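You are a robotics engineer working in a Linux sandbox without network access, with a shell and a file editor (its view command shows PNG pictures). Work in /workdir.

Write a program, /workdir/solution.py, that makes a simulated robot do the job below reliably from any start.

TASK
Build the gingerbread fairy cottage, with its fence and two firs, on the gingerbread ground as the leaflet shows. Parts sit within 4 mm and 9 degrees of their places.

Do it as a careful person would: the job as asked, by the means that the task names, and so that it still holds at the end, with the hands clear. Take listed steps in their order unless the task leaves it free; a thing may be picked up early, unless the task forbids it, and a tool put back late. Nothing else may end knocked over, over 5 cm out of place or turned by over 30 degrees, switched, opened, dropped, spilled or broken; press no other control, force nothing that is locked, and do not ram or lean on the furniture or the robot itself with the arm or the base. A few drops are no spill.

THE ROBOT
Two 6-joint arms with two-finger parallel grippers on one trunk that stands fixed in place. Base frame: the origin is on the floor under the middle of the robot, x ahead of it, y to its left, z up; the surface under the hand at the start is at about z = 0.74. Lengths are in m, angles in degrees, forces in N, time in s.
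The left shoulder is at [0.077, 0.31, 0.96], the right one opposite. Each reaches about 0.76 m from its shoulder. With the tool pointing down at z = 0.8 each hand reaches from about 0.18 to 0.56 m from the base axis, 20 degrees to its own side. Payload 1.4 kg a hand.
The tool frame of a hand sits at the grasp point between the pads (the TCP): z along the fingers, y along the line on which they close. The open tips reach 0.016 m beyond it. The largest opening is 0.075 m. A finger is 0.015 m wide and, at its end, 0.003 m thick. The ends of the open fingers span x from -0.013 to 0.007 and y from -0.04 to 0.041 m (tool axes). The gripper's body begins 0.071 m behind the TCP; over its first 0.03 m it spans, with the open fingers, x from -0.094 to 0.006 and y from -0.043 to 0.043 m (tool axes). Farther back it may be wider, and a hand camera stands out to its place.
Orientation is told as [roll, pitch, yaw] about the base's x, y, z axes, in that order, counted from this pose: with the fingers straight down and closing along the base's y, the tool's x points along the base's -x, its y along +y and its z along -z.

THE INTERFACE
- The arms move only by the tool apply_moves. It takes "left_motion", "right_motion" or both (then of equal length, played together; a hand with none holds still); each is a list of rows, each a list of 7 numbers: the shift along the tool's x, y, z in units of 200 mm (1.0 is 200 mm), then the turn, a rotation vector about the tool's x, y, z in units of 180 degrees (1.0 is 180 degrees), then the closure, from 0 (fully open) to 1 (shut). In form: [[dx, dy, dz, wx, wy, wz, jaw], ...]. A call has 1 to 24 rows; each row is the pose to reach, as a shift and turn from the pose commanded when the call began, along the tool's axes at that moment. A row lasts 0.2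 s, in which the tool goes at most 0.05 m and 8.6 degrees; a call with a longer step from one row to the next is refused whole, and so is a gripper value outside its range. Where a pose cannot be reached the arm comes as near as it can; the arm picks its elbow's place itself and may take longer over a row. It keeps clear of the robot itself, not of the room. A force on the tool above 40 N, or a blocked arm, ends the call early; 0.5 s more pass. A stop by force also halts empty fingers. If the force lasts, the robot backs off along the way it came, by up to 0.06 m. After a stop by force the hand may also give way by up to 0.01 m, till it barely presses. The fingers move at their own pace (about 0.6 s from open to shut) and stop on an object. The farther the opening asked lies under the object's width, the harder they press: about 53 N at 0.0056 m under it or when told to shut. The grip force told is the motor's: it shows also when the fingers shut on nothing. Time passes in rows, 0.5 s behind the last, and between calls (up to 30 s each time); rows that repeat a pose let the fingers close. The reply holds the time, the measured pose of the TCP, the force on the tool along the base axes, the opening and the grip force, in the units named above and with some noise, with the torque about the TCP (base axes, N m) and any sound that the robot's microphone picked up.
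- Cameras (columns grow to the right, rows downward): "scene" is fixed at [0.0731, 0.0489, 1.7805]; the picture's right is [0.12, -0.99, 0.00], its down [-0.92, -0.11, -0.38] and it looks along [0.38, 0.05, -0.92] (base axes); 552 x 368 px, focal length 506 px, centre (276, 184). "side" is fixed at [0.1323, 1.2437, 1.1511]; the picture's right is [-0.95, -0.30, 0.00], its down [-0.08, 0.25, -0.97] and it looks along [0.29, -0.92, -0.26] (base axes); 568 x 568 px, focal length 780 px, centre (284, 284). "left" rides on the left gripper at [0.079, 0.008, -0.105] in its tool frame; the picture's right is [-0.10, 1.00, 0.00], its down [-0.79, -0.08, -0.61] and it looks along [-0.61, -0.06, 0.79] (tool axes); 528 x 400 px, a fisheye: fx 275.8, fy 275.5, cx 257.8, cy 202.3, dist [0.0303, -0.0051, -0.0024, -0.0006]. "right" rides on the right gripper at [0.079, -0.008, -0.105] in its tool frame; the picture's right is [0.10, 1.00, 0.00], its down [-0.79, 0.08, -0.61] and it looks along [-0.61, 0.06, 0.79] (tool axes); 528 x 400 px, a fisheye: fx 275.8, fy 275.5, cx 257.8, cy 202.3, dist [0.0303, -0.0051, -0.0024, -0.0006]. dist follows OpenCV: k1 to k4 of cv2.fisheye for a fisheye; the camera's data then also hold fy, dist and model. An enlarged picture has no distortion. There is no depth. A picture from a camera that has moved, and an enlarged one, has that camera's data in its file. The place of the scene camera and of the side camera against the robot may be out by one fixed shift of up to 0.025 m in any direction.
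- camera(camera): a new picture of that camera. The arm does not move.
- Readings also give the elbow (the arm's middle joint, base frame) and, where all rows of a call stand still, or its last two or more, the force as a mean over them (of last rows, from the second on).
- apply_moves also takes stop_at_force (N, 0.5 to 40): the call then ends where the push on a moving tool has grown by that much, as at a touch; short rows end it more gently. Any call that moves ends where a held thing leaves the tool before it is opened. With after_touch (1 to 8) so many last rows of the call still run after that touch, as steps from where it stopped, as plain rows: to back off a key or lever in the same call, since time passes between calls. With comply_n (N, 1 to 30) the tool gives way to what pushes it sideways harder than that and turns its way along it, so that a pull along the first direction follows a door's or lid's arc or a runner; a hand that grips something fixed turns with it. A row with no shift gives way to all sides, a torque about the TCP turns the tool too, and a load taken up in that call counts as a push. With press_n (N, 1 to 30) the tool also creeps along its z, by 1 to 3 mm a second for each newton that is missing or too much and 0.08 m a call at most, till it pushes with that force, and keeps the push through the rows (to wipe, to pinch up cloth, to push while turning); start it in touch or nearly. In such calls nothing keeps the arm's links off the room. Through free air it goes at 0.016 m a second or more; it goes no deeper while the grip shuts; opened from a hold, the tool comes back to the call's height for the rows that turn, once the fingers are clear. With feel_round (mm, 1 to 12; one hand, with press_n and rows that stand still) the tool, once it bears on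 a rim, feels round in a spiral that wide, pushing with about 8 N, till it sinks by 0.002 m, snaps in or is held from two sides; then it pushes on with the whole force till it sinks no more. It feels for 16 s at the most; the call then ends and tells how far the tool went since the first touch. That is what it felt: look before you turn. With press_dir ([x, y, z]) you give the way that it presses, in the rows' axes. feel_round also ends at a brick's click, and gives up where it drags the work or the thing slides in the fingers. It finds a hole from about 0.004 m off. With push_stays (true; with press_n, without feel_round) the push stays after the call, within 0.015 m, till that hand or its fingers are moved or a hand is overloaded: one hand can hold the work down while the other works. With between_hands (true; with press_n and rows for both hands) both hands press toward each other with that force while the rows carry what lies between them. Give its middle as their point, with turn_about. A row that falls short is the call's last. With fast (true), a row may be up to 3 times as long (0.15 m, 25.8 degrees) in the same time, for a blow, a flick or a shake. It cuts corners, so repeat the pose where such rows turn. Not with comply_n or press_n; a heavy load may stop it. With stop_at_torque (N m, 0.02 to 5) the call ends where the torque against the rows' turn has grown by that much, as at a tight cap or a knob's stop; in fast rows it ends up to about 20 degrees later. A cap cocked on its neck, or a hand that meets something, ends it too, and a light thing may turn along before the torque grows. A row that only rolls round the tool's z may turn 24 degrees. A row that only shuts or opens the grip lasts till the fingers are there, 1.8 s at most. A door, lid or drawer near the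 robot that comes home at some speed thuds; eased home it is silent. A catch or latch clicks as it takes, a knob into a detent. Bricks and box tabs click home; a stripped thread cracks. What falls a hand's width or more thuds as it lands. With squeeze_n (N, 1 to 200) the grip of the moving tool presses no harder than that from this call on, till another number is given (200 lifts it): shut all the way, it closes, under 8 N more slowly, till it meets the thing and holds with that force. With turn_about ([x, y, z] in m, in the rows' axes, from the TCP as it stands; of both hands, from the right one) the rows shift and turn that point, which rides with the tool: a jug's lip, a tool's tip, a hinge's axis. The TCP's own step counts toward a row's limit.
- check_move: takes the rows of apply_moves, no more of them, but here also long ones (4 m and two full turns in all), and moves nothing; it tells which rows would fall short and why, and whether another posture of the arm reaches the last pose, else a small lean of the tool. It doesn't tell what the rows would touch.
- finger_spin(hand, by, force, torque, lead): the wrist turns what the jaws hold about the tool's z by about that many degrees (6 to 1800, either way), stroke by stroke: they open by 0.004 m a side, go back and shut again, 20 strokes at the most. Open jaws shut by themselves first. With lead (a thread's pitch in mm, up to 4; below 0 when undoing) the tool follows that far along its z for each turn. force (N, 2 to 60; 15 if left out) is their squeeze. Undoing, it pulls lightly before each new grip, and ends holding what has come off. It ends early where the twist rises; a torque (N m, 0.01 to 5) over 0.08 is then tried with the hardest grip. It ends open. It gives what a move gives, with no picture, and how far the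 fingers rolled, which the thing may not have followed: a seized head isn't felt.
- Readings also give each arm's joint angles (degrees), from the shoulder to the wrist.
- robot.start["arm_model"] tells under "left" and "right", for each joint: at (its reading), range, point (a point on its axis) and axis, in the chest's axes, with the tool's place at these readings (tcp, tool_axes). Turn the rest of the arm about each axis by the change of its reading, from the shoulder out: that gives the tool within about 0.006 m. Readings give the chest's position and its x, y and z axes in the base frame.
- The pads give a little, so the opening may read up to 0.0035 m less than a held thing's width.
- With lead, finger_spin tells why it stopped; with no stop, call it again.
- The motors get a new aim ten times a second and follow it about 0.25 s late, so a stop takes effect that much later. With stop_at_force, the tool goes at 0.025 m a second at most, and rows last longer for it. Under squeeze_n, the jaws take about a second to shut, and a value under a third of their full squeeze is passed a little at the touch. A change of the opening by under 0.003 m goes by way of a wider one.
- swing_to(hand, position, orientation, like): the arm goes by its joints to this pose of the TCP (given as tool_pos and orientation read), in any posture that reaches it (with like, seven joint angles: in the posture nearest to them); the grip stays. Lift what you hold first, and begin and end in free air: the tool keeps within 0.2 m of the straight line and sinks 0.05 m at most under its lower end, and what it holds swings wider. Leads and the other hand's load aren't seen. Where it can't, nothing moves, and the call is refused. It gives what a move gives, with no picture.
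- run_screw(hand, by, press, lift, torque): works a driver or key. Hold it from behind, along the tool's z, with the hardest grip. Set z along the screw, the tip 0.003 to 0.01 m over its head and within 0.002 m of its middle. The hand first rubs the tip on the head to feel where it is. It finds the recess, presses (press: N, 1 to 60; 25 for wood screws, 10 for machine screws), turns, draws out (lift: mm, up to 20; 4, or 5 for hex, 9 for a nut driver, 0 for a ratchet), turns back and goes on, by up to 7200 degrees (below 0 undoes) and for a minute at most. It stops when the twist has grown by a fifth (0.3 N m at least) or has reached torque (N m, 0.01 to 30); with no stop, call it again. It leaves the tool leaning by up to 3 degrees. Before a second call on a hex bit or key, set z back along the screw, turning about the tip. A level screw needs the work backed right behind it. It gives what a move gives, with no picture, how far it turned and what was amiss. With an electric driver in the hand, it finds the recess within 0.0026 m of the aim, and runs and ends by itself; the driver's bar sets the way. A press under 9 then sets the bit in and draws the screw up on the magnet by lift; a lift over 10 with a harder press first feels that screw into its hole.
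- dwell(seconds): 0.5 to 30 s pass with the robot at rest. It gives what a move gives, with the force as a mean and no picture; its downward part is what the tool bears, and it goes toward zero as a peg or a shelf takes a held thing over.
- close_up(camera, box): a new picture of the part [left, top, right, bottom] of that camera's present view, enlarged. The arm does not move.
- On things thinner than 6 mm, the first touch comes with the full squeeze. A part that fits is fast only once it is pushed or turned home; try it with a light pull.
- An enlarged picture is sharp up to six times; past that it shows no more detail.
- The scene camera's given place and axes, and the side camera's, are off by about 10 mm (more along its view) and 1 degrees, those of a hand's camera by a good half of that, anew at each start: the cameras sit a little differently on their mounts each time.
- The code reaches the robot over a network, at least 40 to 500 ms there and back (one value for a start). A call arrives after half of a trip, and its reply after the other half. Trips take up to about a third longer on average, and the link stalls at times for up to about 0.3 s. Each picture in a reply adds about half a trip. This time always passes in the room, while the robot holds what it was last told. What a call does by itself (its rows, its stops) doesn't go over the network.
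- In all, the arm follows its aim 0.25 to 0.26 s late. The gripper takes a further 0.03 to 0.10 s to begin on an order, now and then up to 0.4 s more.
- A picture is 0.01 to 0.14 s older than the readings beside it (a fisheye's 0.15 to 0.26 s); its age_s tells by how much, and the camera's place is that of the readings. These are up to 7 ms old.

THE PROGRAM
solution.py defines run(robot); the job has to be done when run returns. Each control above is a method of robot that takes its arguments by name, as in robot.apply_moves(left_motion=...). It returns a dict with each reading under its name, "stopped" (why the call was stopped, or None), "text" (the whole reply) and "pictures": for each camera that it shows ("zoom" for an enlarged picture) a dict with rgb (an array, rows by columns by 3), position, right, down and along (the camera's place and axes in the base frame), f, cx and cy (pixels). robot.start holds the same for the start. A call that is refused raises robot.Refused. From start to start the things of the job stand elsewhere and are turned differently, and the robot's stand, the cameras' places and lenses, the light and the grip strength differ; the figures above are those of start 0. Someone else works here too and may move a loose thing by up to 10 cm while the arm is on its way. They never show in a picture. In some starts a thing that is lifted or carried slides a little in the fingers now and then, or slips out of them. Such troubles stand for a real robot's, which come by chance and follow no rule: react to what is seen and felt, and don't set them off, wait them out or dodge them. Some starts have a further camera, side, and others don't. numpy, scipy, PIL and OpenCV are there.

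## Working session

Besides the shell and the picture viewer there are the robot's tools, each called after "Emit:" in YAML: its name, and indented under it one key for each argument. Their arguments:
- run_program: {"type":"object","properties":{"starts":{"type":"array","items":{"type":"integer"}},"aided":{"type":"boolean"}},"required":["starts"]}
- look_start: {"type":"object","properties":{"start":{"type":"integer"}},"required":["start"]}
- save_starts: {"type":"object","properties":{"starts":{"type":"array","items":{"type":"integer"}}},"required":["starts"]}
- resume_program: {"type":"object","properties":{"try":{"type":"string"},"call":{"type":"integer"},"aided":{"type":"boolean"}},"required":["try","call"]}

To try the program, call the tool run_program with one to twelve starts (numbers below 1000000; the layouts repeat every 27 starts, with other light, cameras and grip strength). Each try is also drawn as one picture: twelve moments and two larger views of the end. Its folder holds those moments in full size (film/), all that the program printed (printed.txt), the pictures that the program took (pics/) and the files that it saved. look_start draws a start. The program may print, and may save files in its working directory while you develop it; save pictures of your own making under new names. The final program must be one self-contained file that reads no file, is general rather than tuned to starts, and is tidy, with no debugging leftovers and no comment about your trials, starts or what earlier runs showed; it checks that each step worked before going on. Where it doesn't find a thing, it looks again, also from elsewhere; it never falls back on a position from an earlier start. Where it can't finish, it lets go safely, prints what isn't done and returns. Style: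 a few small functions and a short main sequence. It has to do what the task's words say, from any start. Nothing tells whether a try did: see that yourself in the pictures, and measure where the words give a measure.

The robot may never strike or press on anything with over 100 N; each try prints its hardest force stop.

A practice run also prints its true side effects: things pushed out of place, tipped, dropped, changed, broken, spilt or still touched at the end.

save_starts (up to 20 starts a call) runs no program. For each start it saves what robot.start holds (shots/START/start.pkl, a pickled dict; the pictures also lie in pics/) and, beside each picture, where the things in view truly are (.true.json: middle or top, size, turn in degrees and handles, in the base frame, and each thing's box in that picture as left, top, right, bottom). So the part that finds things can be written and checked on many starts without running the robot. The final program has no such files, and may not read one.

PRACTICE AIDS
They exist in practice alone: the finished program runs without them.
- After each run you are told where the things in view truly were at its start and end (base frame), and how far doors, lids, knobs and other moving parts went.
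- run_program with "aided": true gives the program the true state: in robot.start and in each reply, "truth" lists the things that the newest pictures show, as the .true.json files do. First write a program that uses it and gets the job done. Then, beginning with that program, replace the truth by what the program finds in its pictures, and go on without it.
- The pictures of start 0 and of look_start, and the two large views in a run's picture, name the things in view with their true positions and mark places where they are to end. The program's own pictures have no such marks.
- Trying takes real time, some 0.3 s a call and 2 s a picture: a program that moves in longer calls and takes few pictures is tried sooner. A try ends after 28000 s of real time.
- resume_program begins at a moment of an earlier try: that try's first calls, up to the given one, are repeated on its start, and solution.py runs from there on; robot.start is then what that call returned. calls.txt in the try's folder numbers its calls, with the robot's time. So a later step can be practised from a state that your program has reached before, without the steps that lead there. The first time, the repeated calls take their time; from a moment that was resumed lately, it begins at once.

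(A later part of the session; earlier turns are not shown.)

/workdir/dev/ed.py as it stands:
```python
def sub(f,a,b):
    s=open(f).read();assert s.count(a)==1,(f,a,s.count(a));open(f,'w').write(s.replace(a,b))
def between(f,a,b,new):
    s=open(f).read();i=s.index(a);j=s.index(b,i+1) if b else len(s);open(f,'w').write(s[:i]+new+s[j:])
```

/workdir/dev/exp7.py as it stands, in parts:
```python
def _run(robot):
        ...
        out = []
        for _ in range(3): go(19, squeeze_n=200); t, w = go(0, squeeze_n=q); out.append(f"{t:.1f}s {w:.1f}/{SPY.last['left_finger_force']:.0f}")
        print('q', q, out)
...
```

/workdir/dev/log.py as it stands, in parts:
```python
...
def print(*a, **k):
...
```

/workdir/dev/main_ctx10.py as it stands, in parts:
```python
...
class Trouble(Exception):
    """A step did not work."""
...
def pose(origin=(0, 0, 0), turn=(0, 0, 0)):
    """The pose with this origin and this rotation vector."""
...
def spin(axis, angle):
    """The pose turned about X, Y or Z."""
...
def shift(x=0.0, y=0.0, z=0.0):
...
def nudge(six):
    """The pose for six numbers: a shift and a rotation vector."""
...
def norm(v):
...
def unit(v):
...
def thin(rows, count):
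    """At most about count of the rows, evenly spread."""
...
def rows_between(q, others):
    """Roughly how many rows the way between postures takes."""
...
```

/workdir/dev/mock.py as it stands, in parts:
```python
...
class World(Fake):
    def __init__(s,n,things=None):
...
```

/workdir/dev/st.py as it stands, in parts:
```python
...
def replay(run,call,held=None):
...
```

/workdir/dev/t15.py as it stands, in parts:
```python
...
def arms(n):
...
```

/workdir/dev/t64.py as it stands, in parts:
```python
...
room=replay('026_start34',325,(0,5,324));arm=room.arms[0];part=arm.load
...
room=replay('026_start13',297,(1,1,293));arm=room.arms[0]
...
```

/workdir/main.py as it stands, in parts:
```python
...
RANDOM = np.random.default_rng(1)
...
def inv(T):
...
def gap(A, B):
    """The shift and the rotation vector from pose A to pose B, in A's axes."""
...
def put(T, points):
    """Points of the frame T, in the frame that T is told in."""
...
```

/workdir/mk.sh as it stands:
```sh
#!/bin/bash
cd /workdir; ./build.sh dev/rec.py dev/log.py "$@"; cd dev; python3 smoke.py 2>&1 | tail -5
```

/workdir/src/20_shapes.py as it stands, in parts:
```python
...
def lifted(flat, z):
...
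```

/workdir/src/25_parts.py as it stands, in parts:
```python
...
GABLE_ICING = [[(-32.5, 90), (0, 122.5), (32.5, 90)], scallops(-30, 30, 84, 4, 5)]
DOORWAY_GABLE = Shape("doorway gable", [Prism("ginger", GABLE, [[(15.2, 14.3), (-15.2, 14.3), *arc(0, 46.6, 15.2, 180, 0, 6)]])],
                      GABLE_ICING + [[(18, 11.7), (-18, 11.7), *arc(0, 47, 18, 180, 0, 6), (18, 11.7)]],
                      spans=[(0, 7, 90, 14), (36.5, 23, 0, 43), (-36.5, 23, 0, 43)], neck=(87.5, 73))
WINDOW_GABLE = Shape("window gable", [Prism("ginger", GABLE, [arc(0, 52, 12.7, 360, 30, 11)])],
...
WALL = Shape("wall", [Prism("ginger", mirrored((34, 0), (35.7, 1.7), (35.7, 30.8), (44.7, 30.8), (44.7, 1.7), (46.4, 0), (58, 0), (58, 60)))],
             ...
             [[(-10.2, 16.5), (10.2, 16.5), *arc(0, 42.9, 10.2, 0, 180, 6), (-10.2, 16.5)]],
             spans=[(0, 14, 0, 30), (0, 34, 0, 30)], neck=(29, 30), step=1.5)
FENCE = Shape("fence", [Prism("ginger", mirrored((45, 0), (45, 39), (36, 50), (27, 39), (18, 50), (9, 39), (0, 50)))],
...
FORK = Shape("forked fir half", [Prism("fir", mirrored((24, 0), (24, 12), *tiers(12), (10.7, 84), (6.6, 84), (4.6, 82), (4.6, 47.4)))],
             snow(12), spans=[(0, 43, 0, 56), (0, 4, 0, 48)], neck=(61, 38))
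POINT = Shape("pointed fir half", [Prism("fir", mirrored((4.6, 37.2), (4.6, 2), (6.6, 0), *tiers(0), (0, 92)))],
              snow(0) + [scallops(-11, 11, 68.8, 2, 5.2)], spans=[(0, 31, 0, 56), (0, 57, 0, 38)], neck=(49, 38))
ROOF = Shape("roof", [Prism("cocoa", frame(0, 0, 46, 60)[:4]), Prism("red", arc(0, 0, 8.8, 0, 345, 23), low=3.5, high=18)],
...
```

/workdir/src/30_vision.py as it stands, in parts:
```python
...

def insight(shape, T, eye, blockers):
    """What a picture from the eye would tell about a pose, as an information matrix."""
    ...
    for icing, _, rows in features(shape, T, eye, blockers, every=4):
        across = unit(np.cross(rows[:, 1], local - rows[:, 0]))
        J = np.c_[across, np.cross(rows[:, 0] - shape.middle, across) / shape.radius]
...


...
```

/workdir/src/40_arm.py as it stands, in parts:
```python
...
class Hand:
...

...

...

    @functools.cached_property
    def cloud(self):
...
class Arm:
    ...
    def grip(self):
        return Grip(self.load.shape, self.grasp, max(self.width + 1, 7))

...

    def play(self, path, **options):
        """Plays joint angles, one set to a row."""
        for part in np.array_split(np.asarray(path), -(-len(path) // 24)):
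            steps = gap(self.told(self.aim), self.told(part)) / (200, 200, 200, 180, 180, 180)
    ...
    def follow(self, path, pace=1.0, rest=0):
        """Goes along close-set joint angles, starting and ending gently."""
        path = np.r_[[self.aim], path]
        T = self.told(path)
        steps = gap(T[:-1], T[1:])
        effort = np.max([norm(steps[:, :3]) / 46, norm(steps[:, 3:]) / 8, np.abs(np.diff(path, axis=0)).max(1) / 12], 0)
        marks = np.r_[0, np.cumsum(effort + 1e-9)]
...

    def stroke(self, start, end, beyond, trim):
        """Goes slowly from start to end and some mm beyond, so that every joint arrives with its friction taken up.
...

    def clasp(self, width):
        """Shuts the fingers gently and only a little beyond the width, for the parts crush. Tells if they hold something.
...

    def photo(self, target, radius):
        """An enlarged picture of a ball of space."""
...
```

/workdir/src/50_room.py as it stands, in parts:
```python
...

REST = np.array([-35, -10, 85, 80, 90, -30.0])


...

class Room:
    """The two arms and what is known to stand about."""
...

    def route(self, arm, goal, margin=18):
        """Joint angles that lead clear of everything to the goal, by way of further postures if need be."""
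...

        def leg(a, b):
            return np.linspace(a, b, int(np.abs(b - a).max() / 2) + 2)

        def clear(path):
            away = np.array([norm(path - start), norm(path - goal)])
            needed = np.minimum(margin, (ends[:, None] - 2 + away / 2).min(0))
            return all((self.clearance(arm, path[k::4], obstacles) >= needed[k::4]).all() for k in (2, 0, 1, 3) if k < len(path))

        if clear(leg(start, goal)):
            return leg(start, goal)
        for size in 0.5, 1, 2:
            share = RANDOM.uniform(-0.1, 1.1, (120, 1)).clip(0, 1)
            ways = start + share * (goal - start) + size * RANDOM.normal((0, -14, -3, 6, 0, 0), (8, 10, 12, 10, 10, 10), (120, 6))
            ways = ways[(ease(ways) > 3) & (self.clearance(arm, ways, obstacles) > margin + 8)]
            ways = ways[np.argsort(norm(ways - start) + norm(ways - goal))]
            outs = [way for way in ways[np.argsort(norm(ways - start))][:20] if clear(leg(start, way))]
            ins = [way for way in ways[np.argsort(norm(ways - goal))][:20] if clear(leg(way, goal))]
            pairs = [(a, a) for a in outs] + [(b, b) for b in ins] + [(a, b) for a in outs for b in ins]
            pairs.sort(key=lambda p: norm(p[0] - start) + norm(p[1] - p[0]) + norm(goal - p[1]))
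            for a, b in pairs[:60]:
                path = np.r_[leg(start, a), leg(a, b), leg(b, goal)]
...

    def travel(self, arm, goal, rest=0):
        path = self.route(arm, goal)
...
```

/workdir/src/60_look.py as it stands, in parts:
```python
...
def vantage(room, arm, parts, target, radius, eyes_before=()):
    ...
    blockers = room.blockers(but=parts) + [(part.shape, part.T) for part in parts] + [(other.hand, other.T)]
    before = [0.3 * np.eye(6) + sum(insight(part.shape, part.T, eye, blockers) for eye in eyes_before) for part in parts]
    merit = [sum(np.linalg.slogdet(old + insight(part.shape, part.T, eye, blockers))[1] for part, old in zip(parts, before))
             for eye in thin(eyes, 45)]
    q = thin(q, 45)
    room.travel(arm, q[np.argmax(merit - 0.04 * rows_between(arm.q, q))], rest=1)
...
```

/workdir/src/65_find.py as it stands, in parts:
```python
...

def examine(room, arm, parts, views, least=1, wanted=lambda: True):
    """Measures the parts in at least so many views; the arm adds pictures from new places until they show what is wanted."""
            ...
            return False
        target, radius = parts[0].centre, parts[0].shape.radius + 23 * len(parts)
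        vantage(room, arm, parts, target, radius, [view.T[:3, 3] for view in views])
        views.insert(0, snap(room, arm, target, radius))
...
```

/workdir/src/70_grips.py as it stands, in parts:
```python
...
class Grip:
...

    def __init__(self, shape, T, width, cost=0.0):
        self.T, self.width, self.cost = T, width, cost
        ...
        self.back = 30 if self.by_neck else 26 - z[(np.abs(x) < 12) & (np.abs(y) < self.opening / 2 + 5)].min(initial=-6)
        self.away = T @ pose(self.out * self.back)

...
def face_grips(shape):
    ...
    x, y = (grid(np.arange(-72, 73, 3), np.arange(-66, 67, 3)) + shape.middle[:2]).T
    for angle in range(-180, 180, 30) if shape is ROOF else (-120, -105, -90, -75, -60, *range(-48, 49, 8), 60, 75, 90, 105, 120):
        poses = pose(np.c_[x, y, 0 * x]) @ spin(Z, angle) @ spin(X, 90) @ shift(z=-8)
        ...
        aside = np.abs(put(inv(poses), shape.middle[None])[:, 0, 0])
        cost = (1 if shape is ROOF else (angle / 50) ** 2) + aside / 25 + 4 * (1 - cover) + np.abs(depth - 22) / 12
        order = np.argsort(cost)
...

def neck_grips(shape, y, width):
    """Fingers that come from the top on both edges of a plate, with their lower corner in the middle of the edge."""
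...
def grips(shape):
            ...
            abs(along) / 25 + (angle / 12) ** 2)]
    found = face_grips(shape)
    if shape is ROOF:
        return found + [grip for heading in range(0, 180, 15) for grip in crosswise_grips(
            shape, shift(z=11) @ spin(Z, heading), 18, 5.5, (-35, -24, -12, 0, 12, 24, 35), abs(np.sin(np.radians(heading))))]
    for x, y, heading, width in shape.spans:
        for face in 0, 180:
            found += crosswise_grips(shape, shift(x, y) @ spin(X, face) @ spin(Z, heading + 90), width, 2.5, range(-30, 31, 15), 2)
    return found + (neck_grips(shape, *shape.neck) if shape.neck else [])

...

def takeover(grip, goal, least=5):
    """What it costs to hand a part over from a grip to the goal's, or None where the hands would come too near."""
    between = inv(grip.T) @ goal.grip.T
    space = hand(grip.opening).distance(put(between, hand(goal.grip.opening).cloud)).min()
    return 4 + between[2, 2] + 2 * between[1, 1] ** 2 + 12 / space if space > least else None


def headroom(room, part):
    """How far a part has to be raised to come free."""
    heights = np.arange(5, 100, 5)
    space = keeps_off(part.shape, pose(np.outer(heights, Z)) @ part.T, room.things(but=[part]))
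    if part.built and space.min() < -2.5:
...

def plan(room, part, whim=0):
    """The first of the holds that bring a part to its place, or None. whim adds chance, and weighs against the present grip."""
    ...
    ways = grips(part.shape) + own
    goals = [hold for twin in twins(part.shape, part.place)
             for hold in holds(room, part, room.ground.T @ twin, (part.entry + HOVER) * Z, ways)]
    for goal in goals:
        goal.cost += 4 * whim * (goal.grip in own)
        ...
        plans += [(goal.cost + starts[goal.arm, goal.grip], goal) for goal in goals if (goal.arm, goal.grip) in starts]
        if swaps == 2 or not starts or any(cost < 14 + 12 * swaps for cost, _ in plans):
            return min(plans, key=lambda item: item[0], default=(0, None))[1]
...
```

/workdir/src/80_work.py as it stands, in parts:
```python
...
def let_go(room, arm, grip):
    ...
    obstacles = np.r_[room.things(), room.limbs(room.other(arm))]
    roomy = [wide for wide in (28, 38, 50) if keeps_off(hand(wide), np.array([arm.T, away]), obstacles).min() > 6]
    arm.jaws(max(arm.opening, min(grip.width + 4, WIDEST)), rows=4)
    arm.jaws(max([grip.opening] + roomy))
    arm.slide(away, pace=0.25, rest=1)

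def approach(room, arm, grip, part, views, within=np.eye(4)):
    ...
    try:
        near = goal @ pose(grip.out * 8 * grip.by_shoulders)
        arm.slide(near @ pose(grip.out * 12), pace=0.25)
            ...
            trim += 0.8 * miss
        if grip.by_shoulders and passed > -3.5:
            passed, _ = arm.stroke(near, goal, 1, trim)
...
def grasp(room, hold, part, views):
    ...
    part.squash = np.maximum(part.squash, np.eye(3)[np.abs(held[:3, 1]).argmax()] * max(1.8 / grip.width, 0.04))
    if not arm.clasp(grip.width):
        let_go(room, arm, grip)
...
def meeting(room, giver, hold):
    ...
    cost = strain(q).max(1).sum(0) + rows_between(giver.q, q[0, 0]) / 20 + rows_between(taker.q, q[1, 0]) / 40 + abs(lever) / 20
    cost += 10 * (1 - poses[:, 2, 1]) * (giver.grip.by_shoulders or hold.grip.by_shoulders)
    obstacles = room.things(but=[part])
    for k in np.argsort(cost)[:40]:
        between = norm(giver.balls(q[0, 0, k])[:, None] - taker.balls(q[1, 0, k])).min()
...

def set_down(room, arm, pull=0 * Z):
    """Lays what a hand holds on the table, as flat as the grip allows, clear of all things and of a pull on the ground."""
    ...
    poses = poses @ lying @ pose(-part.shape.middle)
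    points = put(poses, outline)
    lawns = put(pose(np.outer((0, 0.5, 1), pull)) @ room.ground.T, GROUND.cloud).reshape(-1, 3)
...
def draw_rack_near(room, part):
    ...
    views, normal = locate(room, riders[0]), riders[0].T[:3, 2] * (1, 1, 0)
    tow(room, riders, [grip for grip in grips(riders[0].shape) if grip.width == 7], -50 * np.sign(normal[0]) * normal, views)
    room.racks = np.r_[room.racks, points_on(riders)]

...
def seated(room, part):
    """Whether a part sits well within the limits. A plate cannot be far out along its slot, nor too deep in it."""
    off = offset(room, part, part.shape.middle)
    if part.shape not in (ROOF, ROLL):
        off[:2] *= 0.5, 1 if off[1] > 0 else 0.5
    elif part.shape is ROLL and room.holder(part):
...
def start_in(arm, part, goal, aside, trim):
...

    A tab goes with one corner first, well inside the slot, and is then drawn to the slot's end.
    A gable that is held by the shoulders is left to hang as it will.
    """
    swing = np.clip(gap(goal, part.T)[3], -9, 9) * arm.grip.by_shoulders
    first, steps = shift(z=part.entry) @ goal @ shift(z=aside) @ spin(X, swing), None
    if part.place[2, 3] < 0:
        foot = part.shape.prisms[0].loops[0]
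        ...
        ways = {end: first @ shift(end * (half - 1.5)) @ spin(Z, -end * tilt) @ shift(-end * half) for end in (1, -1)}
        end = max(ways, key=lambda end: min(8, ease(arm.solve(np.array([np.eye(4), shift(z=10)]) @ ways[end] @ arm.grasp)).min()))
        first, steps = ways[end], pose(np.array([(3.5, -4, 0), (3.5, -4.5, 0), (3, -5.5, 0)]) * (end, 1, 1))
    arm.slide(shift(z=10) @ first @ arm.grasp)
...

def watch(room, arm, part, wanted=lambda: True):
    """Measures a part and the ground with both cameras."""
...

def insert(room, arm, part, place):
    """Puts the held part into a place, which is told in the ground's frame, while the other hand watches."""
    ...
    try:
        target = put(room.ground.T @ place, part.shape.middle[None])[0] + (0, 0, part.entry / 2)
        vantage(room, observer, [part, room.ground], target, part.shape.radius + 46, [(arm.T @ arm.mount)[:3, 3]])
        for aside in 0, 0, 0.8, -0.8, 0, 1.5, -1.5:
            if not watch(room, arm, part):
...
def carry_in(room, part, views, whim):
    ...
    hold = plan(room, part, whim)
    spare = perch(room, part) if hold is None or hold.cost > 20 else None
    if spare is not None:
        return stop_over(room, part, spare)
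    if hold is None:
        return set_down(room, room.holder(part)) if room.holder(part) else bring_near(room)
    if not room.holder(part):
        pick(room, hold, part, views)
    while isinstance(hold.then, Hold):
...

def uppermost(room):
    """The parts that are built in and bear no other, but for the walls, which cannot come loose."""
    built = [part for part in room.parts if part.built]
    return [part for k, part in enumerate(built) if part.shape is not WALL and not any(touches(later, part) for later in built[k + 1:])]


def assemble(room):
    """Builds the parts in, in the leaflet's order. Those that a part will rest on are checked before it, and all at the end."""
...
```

```bash
cd /workdir && ./lg 026_start8 | grep -B9 -m1 "refused" | cut -c1-200; ./lg 026_start4 | grep -B9 -m1 "refused" | cut -c1-200;  ./lg 026_start4 | head -24 | cut -c1-180; ./lg 026_start8 | grep -B7 -m1 "end of its reach" | cut -c1-200; ./lg 026_start3 | grep -B4 "carry_in TROUBLE.*end of its reach" | cut -c1-200
```

```text
 87 230 pull [-66.8 -60 0.] [476.8 67.4] -93
 89 263 measure True [89] ridge roll [0.84] moved [0 3 -1.8 0.7 0.2 -0.1]
 92 269 measure True [89, 92] ridge roll [0.83 0.84] moved [-0.3 -0.1 -1.1 0.1 -0.1 0.]
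 95 276 stroke passed 0.9 sq 24.4/0 tool [0.2 -1.1 0.9 0 0.1 -0.3] F [0.8, -0.3, 1.0]
 99 285 clasp 13 -> 9.4 2.6
 106 304 let_go right 50
 108 307 measure True [108] ground [0.74] moved [1.9 0.9 -1.2 0 0 -0.1]
 111 315 measure True [108, 111] ground [0.74 0.56] moved [-1.8 -2.3 0 -0.1 0 0.1]
 114 322 stroke passed 0.0 sq 75.1/0 tool [0.2 -1 0 0 -0.1 -0.2] F [-0.7, 0.4, 1.1]
 118 335 tow TROUBLE the right arm refused: row 1 steps farther than a row can; nothing moved
 269 699 measure True [268, 269] window gable [0.68 0.83] moved [0 0 -1.2 2.4 0.1 0.2] ground [0.67 0.54] moved [0.2 -0.2 0.2 0 0 -0.]
 271 705 stroke passed 1.2 sq 68.3/8 load [0.5 -1.1 0.3 0.1 0.3 -0.] F [-0.4, 0.6, 1.0]
 272 706 start_in False [0.5 12.8 1.8 8.6 -0.1 -2.3] F [1.1, -1.1, 0.9]
 275 708 measure True [274, 275] window gable [0.71 0.81] moved [0.1 0 -1.2 2.7 -0.2 0.] ground [0.59 0.55] moved [0 0.2 -0.2 0 0 -0.]
 277 713 stroke passed 1.0 sq 68.3/8 load [0.5 -0.8 0.8 0 -0.1 -0.1] F [0.5, 0.3, 2.2]
 278 715 start_in False [-0.4 12.9 1.9 8.8 0 -2.2] F [-0.1, -0.8, 2.0]
 281 716 measure True [280, 281] window gable [0.71 0.78] moved [0 -0.1 -1.1 2.9 -0.2 0.1] ground [0.61 0.55] moved [0.3 -0.4 0.1 0 0 -0.1]
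 283 722 stroke passed 4.4 sq 68.3/7 load [0.8 -4.6 -1.8 0.4 0.1 0.1] F [-0.3, 0.1, 0.1]
 284 723 start_in True [0.5 8.3 0.3 9.2 0.2 -2.1] F [0.1, 0.0, 0.1]
 284 723 push_home TROUBLE the left arm refused: row 1 steps farther than a row can; nothing moved
 95 237 STATE surveyed
 97 245 measure True [97] wall [0.74] moved [-1.5 0.2 -1.8 0.1 -0.5 -0.6]
 101 263 measure True [97, 101] wall [0.75 0.81] moved [-2.4 -0.6 1.4 0.4 0.1 -0.]
 104 269 stroke passed 2.6 sq 19.0/0 tool [0.6 -0.7 2.6 0 0 -0.] F [0.4, 0.6, -0.2]
 109 281 towed wall [-49.8 -4.8 -0.] [512.4 376.4 776.3] [array([0 , 0.6, 0 , 0.2, 0 , -0.]), array([0.2, 0.2, 0 , 0 , 0 , 0.3])]
 109 281 pull [-141.2 20 0.] [522 46.7] -90
 111 315 measure True [111] ridge roll [0.84] moved [0.7 0 -1.5 -0.5 0 -0.]
 114 324 measure True [111, 114] ridge roll [0.84 0.83] moved [-0.5 -0.1 -0.7 0 -0.1 -0.]
 117 330 stroke passed 1.8 sq 24.8/0 tool [1.1 0.2 1.8 -0.1 0.1 -0.2] F [-1.0, 1.6, 1.2]
 118 333 clasp 13 -> 10.4 5.5
 125 352 let_go left 50
 127 356 measure True [127] ground [0.87] moved [-2.5 2.9 -0.1 0.2 0.1 0.1]
 129 359 measure True [127, 129] ground [0.85 0.69] moved [0.8 -3.8 -0.6 -0.2 0 -0.2]
 132 365 stroke passed -6.6 sq 75.1/0 tool [-1.7 2.8 -6.6 -1.1 -0.2 0.2] F [1.5, -0.2, 4.5]
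 133 369 stroke passed 2.0 sq 75.2/0 tool [1.6 -1.7 2 0.9 0.2 -0.2] F [-0.3, 1.3, 0.9]
 134 372 stroke passed 2.1 sq 75.2/0 tool [2 -0.6 2.1 0.1 -0.1 0.1] F [-4.9, 3.4, 1.7]
 139 387 towed ground [-141.2 20 0.] [376.8 64.1 753.4] [array([0.1, 0.5, 0 , 0 , 0.1, 0.2]), array([0.6, 0.2, -0.2, 0.1, 0.2, 0.7])]
 142 397 measure True [142] ground [0.52] moved [-3.8 7.5 2.4 -0.1 -1.9 1.7]
 142 397 pull [0 0 0.] [384.3 68.2] -88
 142 397 STATE drawn
 144 431 measure False [144] doorway gable [0.27] moved [0 0 0 0 0 0.]
 146 436 measure False [146, 144] doorway gable [0.05 0.1] moved [0 0 0 0 0 0.]
 148 440 measure False [148, 146, 144] doorway gable [0.06 0.09 0.14] moved [0 0 0 0 0 0.]
 150 445 pose doorway gable [150] [638.2 389.9 809.4] 1.68 0.64
 400 961 measure True [400, 397, 398] ridge roll [0.3 0.4 0.64] moved [-0.1 0.4 0.1 -0.6 -0.2 0.5] ground [0.28 0.68 0.66] moved [0 -0.1 0.2 0 0 -0.]
 400 961 seated ridge roll False [-2.1 3.7 2.3 -1.2 -0.3 0.]
 402 966 measure True [402, 400, 397, 398] ridge roll [0.6 0.37 0.4 0.59] moved [-0.1 0 0.2 -0.2 -0.2 2.2] ground [0.13 0.28 0.67 0.67] moved [0 0 -0.
 402 966 seated ridge roll False [-2.2 3.9 2.4 -1.4 -0.5 0.]
 402 966 seated ridge roll False [-2.2 3.9 2.4 -1.4 -0.5 0.]
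 405 969 measure False [404, 405] ridge roll [0.44 0.67] moved [0 0 0 0 0 0.] ground [0 0.08] moved [0 0 0 0 0 -0.]
 407 974 measure True [407, 404, 405] ridge roll [0.64 0.4 0.66] moved [0 -1.3 0.5 0 0.2 1.] ground [0.39 0 0.63] moved [0.3 0.1 -0.6 0 0 0.]
 407 974 lay_on TROUBLE the right arm is at the end of its reach
 208 486 measure True [207, 208] doorway gable [0.76 0.63] moved [0 0.1 0.3 -1.3 0.1 0.] ground [0.83 0.6] moved [0 0.8 -0.8 0 0 0.2]
 208 486 seated doorway gable True [-0.4 1.5 -1 -0.8 -0.1 -0.7]
 208 486 seated doorway gable True [-0.4 1.5 -1 -0.8 -0.1 -0.7]
 211 491 let_go TROUBLE the left arm is at the end of its reach
 211 491 carry_in TROUBLE the left arm is at the end of its reach
--
 367 808 start_in False [-0.3 12.6 -1.3 0.1 -0.3 2.] F [-2.5, 1.5, 5.0]
 370 811 measure True [369, 370] window gable [0.84 0.66] moved [-0.2 0.1 1.2 -2.5 0.2 -0.4] ground [0.82 0.74] moved [0.6 0.6 -0.3 0 0 0.1]
 372 817 stroke passed 0.8 sq 68.5/6 load [0.2 -0.8 -0.2 0 -0.2 0.2] F [-1.2, 0.2, 3.0]
 373 818 start_in False [-0.2 13.2 0.9 0.1 -0.4 2.1] F [0.0, 0.6, 3.8]
 373 818 carry_in TROUBLE the left arm is at the end of its reach
```

```bash
cd /workdir
sed -n 1,144p src/20_shapes.py | sed -n '/^class Shape/,$p' | head -50; cat src/10_geometry.py | grep -A3 '^def ' | grep -v '^--' | head -80
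```

```text
class Shape:
    """Prisms, with lines of icing on the faces of the first.

    spans are where fingers that come from a face can hold it: x, y, the direction they close in, and the width.
    neck is where fingers that come from the top can hold it by both edges: how far down they go, and the width.
    covers are flat polygons that stand for it in a picture.
    """

    def __init__(self, name, prisms, icing=(), spans=(), neck=None, covers=None, step=2.5, faces=(-1, 1)):
        self.name, self.prisms, self.spans, self.neck, body = name, prisms, spans, neck, prisms[0]
        self.covers = [lifted(body.loops[0], z) for z in (body.low, body.high)] if covers is None else covers
        self.colour = body.colour
        self.edges = [prism.edges(step) for prism in prisms]
        self.icing = np.zeros((0, 3, 3))  # place, direction, normal of the face
        for line in icing:
            points, ways = along(line, step)
            for face in faces:
                rows = [lifted(points, face * (body.high + BEAD)), lifted(ways, 0), np.tile(face * Z, (len(points), 1))]
                self.icing = np.r_[self.icing, np.stack(rows, 1)]
        self.cloud = np.concatenate([e[::2, 0] for e in self.edges] + [prism.faces(8) for prism in prisms])
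        self.middle = (self.cloud.min(0) + self.cloud.max(0)).round() / 2
        self.radius = norm(self.cloud - self.middle).max()
        self.probes = self.face_probes() if icing else self.rod_probes()

    def face_probes(self):
        body = self.prisms[0]
        face, icing = (points[points[:, 2] > body.high - 1] for points in (body.faces(4), self.icing[:, 0]))
        plain = face[norm(face[:, None] - icing).min(1) > 4]
        edges = self.edges[0][self.edges[0][:, 3, 2] > 0.5]
        around = edges[:, 0] + 7 * edges[:, 2]
        alone = 1.5 if self.colour == "red" else 0.4  # other parts may show behind one of their own colour
        groups = [(plain, (1, 0, -1)), (icing, (0, 0, 1.5)), (around[body.rim(around) > 5], (-alone, 0, 0))]
        return probes(groups + [(prism.faces(3), (0, 0.5, 0)) for prism in self.prisms[1:]])

    def rod_probes(self):
        end = self.prisms[0].high
        length = np.linspace(2 - end, end - 2, 25)
        return probes([(grid((-3, 3), (0,), length), (2.2, 0, 0)), (grid((-12, 12), (0,), length), (-2.2, 0, 0)),
                       (grid((0,), (0,), (-end - 9, -end - 5, end + 5, end + 9)), (-0.6, 0, 0))])

    def distance(self, points):
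        return np.min([prism.distance(points) for prism in self.prisms], 0)


def mirrored(*half):
    """The whole outline for its right half."""
    return [*half, *[(-x, y) for x, y in half[::-1] if x]]


def arc(x, y, radius, start, end, pieces):
def pose(origin=(0, 0, 0), turn=(0, 0, 0)):
    """The pose with this origin and this rotation vector."""
    origin, turn = np.broadcast_arrays(np.asarray(origin, float), np.asarray(turn, float))
    T = np.zeros(origin.shape[:-1] + (4, 4))
def spin(axis, angle):
    """The pose turned about X, Y or Z."""
    angle = np.radians(angle)
    i, j = (axis.argmax() + 1) % 3, (axis.argmax() + 2) % 3
def shift(x=0.0, y=0.0, z=0.0):
    return np.array([[1.0, 0, 0, x], [0, 1, 0, y], [0, 0, 1, z], [0, 0, 0, 1]])


def nudge(six):
    """The pose for six numbers: a shift and a rotation vector."""
    return pose(six[..., :3], six[..., 3:])

def inv(T):
    return np.linalg.inv(T)


def gap(A, B):
    """The shift and the rotation vector from pose A to pose B, in A's axes."""
    D = inv(A) @ B
    turn = Rotation.from_matrix(D[..., :3, :3].reshape(-1, 3, 3)).as_rotvec(degrees=True)
def put(T, points):
    """Points of the frame T, in the frame that T is told in."""
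    return points @ np.swapaxes(T[..., :3, :3], -1, -2) + T[..., None, :3, 3]

def norm(v):
    return np.sqrt(np.einsum("...i,...i", v, v))


def unit(v):
    return v / (norm(v)[..., None] + 1e-12)


def grid(*axes):
    """All combinations of the axes' values, one to a row."""
    return np.stack(np.meshgrid(*axes, indexing="ij"), -1).reshape(-1, len(axes))

def thin(rows, count):
    """At most about count of the rows, evenly spread."""
    return rows[::max(1, round(len(rows) / count))]
```

```bash
cd /workdir && cat > dev/e1.py <<'E'
exec(open('dev/ed.py').read())
f='src/20_shapes.py'
sub(f,"neck is where fingers that come from the top can hold it by both edges: how far down they go, and the width.","necks are where fingers that come from the top can hold it by two edges: x, y and the width.")
sub(f,"spans=(), neck=None,","spans=(), necks=(),")
sub(f,"self.spans, self.neck, body = name, prisms, spans, neck,","self.spans, self.necks, body = name, prisms, spans, necks,")
f='src/25_parts.py'
s=open(f).read()
s=s.replace("neck=(87.5, 73)","necks=HORNS").replace("neck=(29, 30)","necks=[(0, 29, 30)]").replace("neck=(61, 38)","necks=[(0, 61, 38)]").replace("neck=(49, 38)","necks=[(0, 49, 38)]")
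s=s.replace("DOORWAY_GABLE = Shape","HORNS = [(-62.5, 59, 31), (62.5, 59, 31)]  # from a gable's slot to the tip of its hook\nDOORWAY_GABLE = Shape",1)
open(f,'w').write(s)

f='src/40_arm.py'
sub(f,"""max(self.width + 1, 7))""","""max(self.width + 1, 7), gap=6)""")
between(f,"    def play(self","        for part in np.array_split",'''    def effort(self, path):
        """How much of a row each step from the present aim along the joint angles takes at full pace."""
        path = np.r_[[self.aim], path]
        T = self.told(path)
        steps = gap(T[:-1], T[1:])
        return np.max([norm(steps[:, :3]) / 46, norm(steps[:, 3:]) / 8, np.abs(np.diff(path, axis=0)).max(1) / 12], 0)

    def play(self, path, **options):
        """Plays joint angles, one set to a row unless the step is too long."""
        path = np.concatenate([np.linspace(a, b, int(0.96 * rows) + 2)[1:] for a, b, rows in zip([self.aim, *path], path, self.effort(path))])
''')
sub(f,"np.array_split(np.asarray(path), ","np.array_split(path, ")
between(f,"        path = np.r_[[self.aim], path]\n        T = self.told(path)\n        steps = gap(T[:-1], T[1:])\n        effort =","    def stroke",'''        marks = np.r_[0, np.cumsum(self.effort(path) + 1e-9)]
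        rows = np.cumsum([0.5] + [1] * int(marks[-1] / pace) + [0.5] + [0] * rest)
        self.play(np.transpose([np.interp(rows / rows[-1] * marks[-1], marks, column) for column in np.r_[[self.aim], path].T]))

    def slide(self, T, pace=0.6, rest=0):
        """Takes the tool straight to the pose, or as far as the joints allow."""
        start = self.tool(self.aim)
        path = self.solve(start @ nudge(np.linspace(0, gap(start, T), 12)))
        possible = np.logical_and.accumulate(ease(path) >= min(ease(self.aim) - 0.1, 0))
        self.follow(path[possible], pace, rest)
        if not possible.all():
            raise Trouble(f"the {self.name} arm is at the end of its reach")

''')
between(f,"    def clasp","    def photo",'''    def clasp(self, width, give):
        """Shuts the fingers slowly to give mm under the width, and further only if they do not press, for the parts crush.

        Tells if they hold something. Where a part yields under them, the call ends early and is repeated.
        """
        for opening in width - np.arange(give, 3.7, 0.45):
            self.opening = opening
            for _ in range(3):
                with contextlib.suppress(Trouble):
                    self.play([self.aim] * 10, squeeze_n=7)
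                    break
            if self.squeeze > 2:
                return self.width < width + 3
            self.jaws(width + 4)
        return False

''')

f='src/50_room.py'
sub(f,"class Room:",'''def leg(a, b):
    return np.linspace(a, b, int(np.abs(b - a).max() / 2) + 2)


def connect(start, goal, advance):
    """Postures that lead from start to goal, or None: trees grow from both ends, with less and less margin, until they meet."""
    trees, target = ([[start]], [[goal]]), goal
    for turn in range(600):
        for tree in trees[::(-1) ** turn]:
            branch = min(tree, key=lambda branch: norm(branch[-1] - target))
            target = advance(branch[-1], target, max(MARGIN - turn / 25, MARGIN / 2))
            tree.append(branch + [target])
        if np.array_equal(trees[0][-1][-1], trees[1][-1][-1]):
            return trees[0][-1] + trees[1][-1][-2::-1]
        aloft = RANDOM.uniform(0.3, min(0.8 + turn / 10, 3)) * RANDOM.normal((0, -14, -3, 6, 0, 0), (8, 10, 12, 10, 10, 10))
        target = np.clip(start + np.clip(RANDOM.uniform(-0.3, 1.3), 0, 1) * (goal - start) + aloft, *(LIMITS + (8, -8)).T)
    return None


class Room:''')
sub(f,"REST = np.array([-35, -10, 85, 80, 90, -30.0])","REST = np.array([-35, -10, 85, 80, 90, -30.0])\nMARGIN = 18  # how far an arm keeps from things on its way")
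between(f,"    def route(","    def travel",'''    def route(self, arm, goal):
        """Joint angles that lead clear of everything to the goal, or None. Near its ends the way may be as tight as they are."""
        ends, obstacles = np.array([arm.aim, goal]), self.obstacles(arm)
        tight = self.clearance(arm, ends, obstacles) - 2

        def advance(a, b, margin):
            """How far the arm gets from a towards b."""
            path = leg(a, b)
            needed = np.minimum(margin, (tight + norm(path[:, None] - ends) * margin / 36).min(1))
            for k in range(0, len(path), 12):
                blocked = self.clearance(arm, path[k:k + 12], obstacles) < needed[k:k + 12]
                if blocked.any():
                    return path[max(k + blocked.argmax() - 3, 0)]
            return b

        ways = connect(*ends, advance)
        if ways is None:
            return None
        ways, path = [*np.linspace(ways[:-1], ways[1:], 3, endpoint=False, axis=1).reshape(-1, 6), goal], []
        while len(ways) > 1:
            k = next((k for k in range(len(ways) - 1, 1, -1) if advance(ways[0], ways[k], MARGIN) is ways[k]), 1)
            path, ways = [*path, *leg(ways[0], ways[k])], ways[k:]
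        return np.array(path)

''')

f='src/30_vision.py'
between(f,"def insight","        across = unit",'''def insight(shape, T, eye, blockers, target, radius):
    """What a picture of a ball of space would tell from the eye about a pose, as an information matrix."""
    total, (local, middle) = np.zeros((6, 6)), put(inv(T), np.array([eye, target]))
    for icing, _, rows in features(shape, T, eye, blockers, every=4):
        rows = rows[norm(np.cross(unit(rows[:, 0] - local), middle - local)) < radius]
''')
f='src/60_look.py'
between(f,"    before = [0.3","    q = thin(q, 45)",'''    told = np.array([[insight(part.shape, part.T, eye, blockers, target, radius) for part in parts] for eye in [*eyes_before, *thin(eyes, 45)]])
    merit = np.linalg.slogdet(0.3 * np.eye(6) + told[:len(eyes_before)].sum(0) + told[len(eyes_before):])[1].sum(1)
''')

f='src/70_grips.py'
between(f,"    def __init__(self, shape, T, width, cost=0.0):","        self.away =",'''    def __init__(self, shape, T, width, cost=0.0, gap=12):
        self.T, self.width, self.cost = T, width, cost
        self.by_neck = bool(shape.necks) and abs(T[0, 1]) > 0.9 and T[1, 2] < -0.57
        self.by_horn = self.by_neck and abs(T[0, 3]) > 50  # one finger is then in the gable's slot, with little play
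        self.opening = min(round(width) + (6 if self.by_horn else gap), WIDEST)
        x, y, z = put(inv(T), shape.cloud).T
        self.out = T[1, :3] if self.by_neck else -Z
        between = (np.abs(x) < 12) & (np.abs(y) < self.opening / 2 + 5)
        self.back = 30 + 8 * self.by_horn if self.by_neck else 26 - z[between].min(initial=-6)
''')
sub(f,"range(-180, 180, 30) if shape is ROOF else (-120, -105, -90, -75, -60, *range(-48, 49, 8), 60, 75, 90, 105, 120):","-120, -105, -90, -75, -60, *range(-48, 49, 8), 60, 75, 90, 105, 120:")
sub(f,"cost = (1 if shape is ROOF else (angle / 50) ** 2) + aside","cost = (angle / 50) ** 2 + aside")
between(f,"def neck_grips","@functools.cache",'''def neck_grips(shape, x, y, width):
    """Fingers that come from the top on two edges of a plate, with their lower corner in the middle of the edge."""
    centre = shift(x, y) @ spin(X, -90)
    poses = {lean: spin(Y, lean) @ DOWN @ shift(np.clip(lean / 5, -6, 6), 0, -16) for lean in range(-45, 46, 9)}
    return [Grip(shape, centre @ spin(Z, flip) @ T, width, (lean / 35) ** 2) for lean, T in poses.items() for flip in (90, -90)]


''')
between(f,"    found = face_grips(shape)\n    if shape is ROOF:","    for x, y, heading",'''    if shape is ROOF:
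        return [grip for heading in range(0, 180, 15) for grip in crosswise_grips(
            shape, shift(z=11) @ spin(Z, heading), 18, 5.5, (-41, -33, -24, -12, 0, 12, 24, 33, 41), abs(np.sin(np.radians(heading))))]
    found = face_grips(shape)
''')
sub(f,"found + (neck_grips(shape, *shape.neck) if shape.neck else [])","found + [grip for neck in shape.necks for grip in neck_grips(shape, *neck)]")
between(f,"def takeover","def headroom",'''def takeover(grip, goal, least=5):
    """What it costs to hand a part over from a grip to the goal's.

    None where the hands would come too near, or squeeze it the same way, which crushes it.
    """
    between = inv(grip.T) @ goal.grip.T
    space = abs(between[1, 1]) < 0.6 and hand(grip.opening).distance(put(between, hand(goal.grip.opening).cloud)).min()
    return 4.5 + between[2, 2] + 12 / space if space > least else None


''')
sub(f,"def plan(room, part, whim=0):",'''def landings(room, part, ways):
    """The holds that can put a part in its place."""
    return [hold for twin in twins(part.shape, part.place) for hold in holds(room, part, room.ground.T @ twin, (part.entry + HOVER) * Z, ways)]


def plan(room, part, whim=0):''')
between(f,"    goals = [hold for twin in twins(part.shape, part.place)\n","    for goal in goals:","    goals = landings(room, part, ways)\n")
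sub(f,"if swaps == 2 or not starts or","if swaps == 2 or not starts or part.shape in (ROOF, ROLL) or")

f='src/80_work.py'
between(f,"    roomy = [wide","    arm.slide(away",'''    roomy = [wide for wide in (15, 19, 28, 38, 50) if keeps_off(hand(wide), np.array([arm.T, away]), obstacles).min() > wide / 8]
    arm.jaws(max(arm.opening, min(grip.width + 4.5, WIDEST)), rows=4)
    if not grip.by_horn:
        arm.jaws(max([grip.opening] + roomy))
''')
sub(f,"near = goal @ pose(grip.out * 8 * grip.by_shoulders)","near = goal @ pose(grip.out * 27 * grip.by_horn)")
sub(f,"if grip.by_shoulders and passed > -3.5:","if grip.by_horn and passed > -3.5:")
sub(f,"arm.clasp(grip.width)","arm.clasp(grip.width, give=0.8 if part.shape is ROLL else 3)")
sub(f,"    cost += 10 * (1 - poses[:, 2, 1]) * (giver.grip.by_shoulders or hold.grip.by_shoulders)\n","")
between(f,"def set_down","    points = put(poses, outline)",'''def resting_poses(room, shape, count):
    """Random poses of a part over the table, more or less flat, at no particular height."""
    lying = UPRIGHT @ spin(Z, RANDOM.uniform(0, 360, count)) if shape is ROLL else spin(X, RANDOM.choice((0, 180 * (shape is not ROOF)), count))
    tilts = RANDOM.normal(size=(count, 3)) * RANDOM.choice((0, 15, 45), (count, 1))
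    spots = pose(lifted(RANDOM.uniform(*room.table, (count, 2)), 0), tilts)
    return spots @ spin(Z, RANDOM.uniform(0, 360, count)) @ lying @ pose(-shape.middle)


def set_down(room, arm, pull=0 * Z):
    """Lays what a hand holds on the table, clear of all things and of a pull on the ground, if possible handy for its place."""
    part = arm.load
    poses, outline = resting_poses(room, part.shape, 20000), thin(part.shape.cloud, 80)
''')
sub(f,"    obstacles = room.things(but=[part])\n    for k in np.argsort(cost)[:np.sum(cost < 100)]:",'''    onward = thin(landings(room, part, grips(part.shape)), 16)
    flat = poses if part.shape is not ROLL else poses @ spin(Z, np.degrees(np.arctan2(-poses[:, 2, 0], poses[:, 2, 1])))
    awkward = [strain(hold.arm.solve(np.array([flat, shift(z=40) @ flat]) @ hold.grip.T)).max(0) for hold in onward]
    cost -= 6 * np.log1p(np.sum(np.reshape(awkward, (-1, len(cost))) < 1, 0))
    obstacles = room.things(but=[part])
    for k in np.argsort(cost)[:np.sum(cost < 80)]:''')
between(f,"    tow(room, riders, [grip for grip in grips(riders[0].shape)","    room.racks = np.r_[room.racks, points_on(riders)]",'''    tow(room, riders, [grip for grip in grips(riders[0].shape) if grip.width == 7], -60 * np.sign(normal[0]) * normal, views)
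    presumed = riders[0].T
    locate(room, riders[0])
    for other in riders[1:]:
        other.T = pose((riders[0].T - presumed)[:3, 3] * (1, 1, 0)) @ other.T
''')
between(f,"    A tab goes with one corner first","    if part.place[2, 3] < 0:",'''    A tab goes with one corner first, well inside the slot, and is then drawn to the slot's end.
    """
    first, steps = shift(z=part.entry) @ goal @ shift(z=aside), None
''')
sub(f,"        end = max(ways, key=lambda end: min(8, ease(arm.solve(np.array([np.eye(4), shift(z=10)]) @ ways[end] @ arm.grasp)).min()))\n",
"""        slack = {end: ease(arm.solve(np.array([np.eye(4), shift(z=10)]) @ way @ arm.grasp)).min() for end, way in ways.items()}
        end = max(ways, key=lambda end: min(8, slack[end]) + end * arm.grasp[0, 3] / 20)
""")
between(f,"def watch","def insert",'''def scene(room, part):
    """The middle and the radius of a ball that takes in a part over its place, and enough of the ground."""
    lower = 45 * (part.shape is ROLL)
    return (part.centre + put(room.ground.T @ part.place, part.shape.middle[None])[0]) / 2 - lower * Z, part.shape.radius + 46 + lower


def watch(room, arm, part, wanted=lambda: True):
    """Measures a part and the ground with both cameras."""
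    views = [snap(room, each, *scene(room, part)) for each in (room.other(arm), arm)]
    return examine(room, room.other(arm), [part, room.ground], views, 2, wanted)


''')
between(f,"        target = put(room.ground.T @ place, part.shape.middle[None])[0] + (0, 0, part.entry / 2)","        for aside in",
"        vantage(room, observer, [part, room.ground], *scene(room, part), [(arm.T @ arm.mount)[:3, 3]])\n")
sub(f,"hold is None or hold.cost > 20 else None","hold is None or hold.cost > 16 else None")
sub(f,"""    if hold is None:
        return set_down""","""    if hold is None:
        if part.shape in (ROOF, ROLL) and not room.holder(part) and landings(room, part, grips(part.shape)):
            pick(room, cheapest(pickups(room, part), part), part, views)
        return set_down""")
between(f,"def uppermost","def assemble",'''def uppermost(room):
    """The parts that are built in and can still be set right: not the walls, and none that another one but a wall rests on."""
    built = [part for part in room.parts if part.built and part.shape is not WALL]
    return [part for k, part in enumerate(built) if not any(touches(later, part) for later in built[k + 1:])]


''')
f='src/65_find.py'
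sub(f,"        target, radius = parts[0].centre, parts[0].shape.radius + 23 * len(parts)\n","        target, radius = scene(room, parts[0]) if len(parts) > 1 else (parts[0].centre, parts[0].shape.radius + 23)\n")
s=open('src/80_work.py').read(); i=s.index("def scene"); j=s.index("def watch"); blk=s[i:j]; open('src/80_work.py','w').write(s[:i]+s[j:])
sub(f,"def examine(",blk+"def examine(")
E
python3 dev/e1.py && sed -i 's/lambda r, arm, w: L(f.  clasp/lambda r, arm, w, **k: L(f'"'"'  clasp/' dev/log.py && grep -n "clasp" dev/log.py dev/mock.py; grep -n "by_shoulders\|\.neck\b" src/*.py; ./mk.sh; cd dev; python3 t64.py 2>&1 | tail -3
```

```text
dev/log.py:65:wrap(Arm, 'clasp', lambda r, arm, w, **k: L(f'  clasp {w:.0f} -> {arm.width:.1f}', SPY.last[arm.name + '_finger_force']))
end t=45 calls=17 cpu=4 built=0 
    t=time.time();print(m,[room.route(arm,goal,m) is not None for _ in range(3)],time.time()-t)
                           ~~~~~~~~~~^^^^^^^^^^^^
TypeError: Room.route() takes 3 positional arguments but 4 were given
```

```bash
cd /workdir && python3 - <<'E'
exec(open('dev/ed.py').read())
f='src/80_work.py'
sub(f,"A plate cannot be far out along its slot, nor too deep in it.","A tab cannot be far out along its slot, nor a plate too deep in it.")
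sub(f,"off[:2] *= 0.5, 1 if off[1] > 0 else 0.5","off[:2] *= 0.5 if part.place[2, 3] < 0 else 1, 1 if off[1] > 0 else 0.5")
E
./mk.sh; cd dev; cat > t64.py <<'E'
from st import *
def test(room,arm,goal):
    for _ in range(4):
        t=time.time();p=room.route(arm,goal);t=time.time()-t
        print(f'{t:.1f}s',None if p is None else (len(p),round(arm.effort(p).sum()),round(rows_between(p[0],p[-1])),np.percentile(room.clearance(arm,p,room.obstacles(arm)),(0,10,30))),end=' | ')
    print()
room=replay('026_start34',325,(0,5,324));arm=room.arms[0];part=arm.load
test(room,arm,arm.solve(shift(z=part.entry+HOVER)@room.ground.T@twins(part.shape,part.place)[0]@arm.grasp))
h=plan(room,part);print(h.arm.name,h.cost,type(h.then))
room=replay('026_start13',297,(1,1,293));arm=room.arms[0]
test(room,arm,REST)
E
python3 t64.py; (python3 t42.py 0 2 4 6 9 11 13 > /tmp/a.txt 2>&1 &  python3 t42.py 1 3 5 7 8 10 12 > /tmp/b.txt 2>&1; wait); sleep 20; cat /tmp/a.txt /tmp/b.txt | cut -c1-260
```

```text
end t=45 calls=17 cpu=3 built=0 
2.3s (59, 11, 16, array([ 4.4, 10.3, 23.2])) | 4.4s (72, 14, 16, array([ 4.4, 12.6, 16.6])) | 2.8s (67, 15, 16, array([ 4.4, 12.4, 26.3])) | 0.5s (57, 11, 16, array([ 4.4, 11. , 22.9])) | 
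left 22.420524180142884 <class 'main.Hold'>
2.6s (80, 22, 19, array([15.2, 23.5, 31. ])) | 1.8s (92, 23, 19, array([15.2, 26.4, 40. ])) | 2.2s (74, 22, 19, array([15.2, 22.5, 31.5])) | 3.1s (77, 21, 19, array([14.1, 19.9, 24.4])) | 
0 48s G[470.  77.] yaw -9 to[335.  57.] [] door:L31(2) wind:L31(1) wall:L7(7) wall:L7(6) fenc:R7(5) door:R7(8) roof:L18(3) roof:L18(2) ridg:L13(3) fork:R38(1) fork:R38(1) poin:NONE perch poin:R38(2)
    pointed fir half at [ 540. -271.  792.] S[R38x5 R7x55] G[L38x6 L7x10]
2 28s G[537. 172.] yaw -176 to[394. 112.] [] door:L31(1) wind:L31(2) wall:L7(7) wall:L7(7) fenc:R7(7) door:NONE perch roof:NONE roof:L18(1) ridg:R13(5) fork:R38(1) fork:R38(1) poin:R38L7R38(22) poin:R38L7R38(20)
    door at [ 486. -133.  775.] S[R30x5 R7x46] G[L7x33]
    roof at [376. 447. 758.] S[L18x116] G[]
    pointed fir half at [ 586. -128.  792.] S[R38x3] G[L38x10 L7x10 R38x6]
    pointed fir half at [ 602. -231.  792.] S[R38x3] G[L38x12 L7x5 R38x6]
4 24s G[522.  49.] yaw -90 to[433.  29.] ['ridg'] door:L31(2) wind:NONE wall:L7(7) wall:NONE fenc:R7(5) door:R7(8) roof:L18(3) roof:L18(1) ridg:L13(4) fork:R38(1) fork:R38(1) poin:R38(1) poin:R38(1)
    window gable at [709. 398. 811.] S[] G[L31x18 L7x84 R31x6 R7x18]
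    wall at [605. 388. 776.] S[] G[L7x16]
6 27s G[402.  57.] yaw -165 to[335.  37.] [] door:L31(1) wind:L31(1) wall:L7(7) wall:L7(7) fenc:R7(5) door:NONE roof:L18(5) roof:L18(1) ridg:R13(3) fork:R38(1) fork:R38(1) poin:R38L7R38(21) poin:R7(9)
    door at [ 429. -195.  775.] S[R30x5 R7x45] G[L7x8]
    pointed fir half at [ 527. -176.  792.] S[R38x5 R7x52] G[L38x6 L7x3 R38x2]
9 29s G[359. -22.] yaw 11 to[359. -22.] [] door:L31(1) wind:L31(1) wall:L7(7) wall:L7(6) fenc:R7(5) door:R7(7) roof:L18(4) roof:L18(2) ridg:R13(2) fork:R38(1) fork:R38(1) poin:R7(9) poin:R38(2)
11 24s G[402.   6.] yaw -91 to[360.  26.] [] door:L31(1) wind:L31(1) wall:L7(7) wall:L7(6) fenc:R7(5) door:R7(7) roof:R18(3) roof:L18(1) ridg:R13(8) fork:R38(1) fork:R38(1) poin:R38(1) poin:R38(1)
13 24s G[514.  94.] yaw -90 to[370.  54.] ['ridg'] door:L31(1) wind:L31(2) wall:L7(7) wall:L7(6) fenc:R7(5) door:R7(8) roof:L18(2) roof:L18(1) ridg:L13(3) fork:R38(1) fork:R38(1) poin:R38(1) poin:R38(1)
1 45s G[528. 126.] yaw -88 to[360.  86.] ['roof'] door:L31(1) wind:L31(2) wall:L7(7) wall:L7(6) fenc:R7(5) door:R7(8) roof:L18(2) roof:L18(1) ridg:R13(4) fork:R38(1) fork:R38(1) poin:R38(1) poin:R38(1)
3 29s G[470. 125.] yaw 11 to[349.  65.] [] door:L31(1) wind:L31(1) wall:L7(7) wall:L7(6) fenc:R7(5) door:R7(8) roof:L18(2) roof:L18(3) ridg:R13(8) fork:R38(2) fork:R38(1) poin:NONE perch poin:R7(8)
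    pointed fir half at [ 543. -237.  792.] S[R38x5 R7x48] G[L38x6 L7x10]
5 29s G[526. 104.] yaw -87 to[360. 104.] [] door:L31(1) wind:L31(1) wall:L7(7) wall:L7(6) fenc:R7(5) door:R7(8) roof:L18(2) roof:L18(1) ridg:L13(2) fork:R38(1) fork:R38(1) poin:R38(1) poin:R38(1)
7 25s G[495.  99.] yaw -95 to[410.  99.] [] door:L31(1) wind:L31(2) wall:L7(7) wall:L7(6) fenc:R7(5) door:L7(8) roof:L18(3) roof:L18(1) ridg:R13(6) fork:R38(1) fork:R38(1) poin:R38(1) poin:R38(1)
8 26s G[476.  65.] yaw -93 to[435.  25.] [] door:L31(1) wind:L31(1) wall:L7(7) wall:L7(7) fenc:R7(5) door:R7(8) roof:R18(2) roof:L18(1) ridg:L13(2) fork:R38(1) fork:R38(1) poin:R38(1) poin:R38(1)
10 30s G[518.  13.] yaw -88 to[434.  -7.] [] door:L31(1) wind:L31(1) wall:L7(7) wall:L7(7) fenc:R7(5) door:R7(8) roof:R18(3) roof:L18(1) ridg:NONE fork:R38(1) fork:R38(1) poin:R38(1) poin:R38(1)
    ridge roll at [ 627. -235.  746.] S[R13x2] G[L13x394 R13x254]
12 19s G[498. 110.] yaw -90 to[460. 110.] [] door:L31(1) wind:L31(2) wall:L7(7) wall:L7(6) fenc:R7(5) door:L7(8) roof:L18(3) roof:L18(1) ridg:L13(2) fork:R38(1) fork:R38(1) poin:R38(3) poin:R38(1)
```

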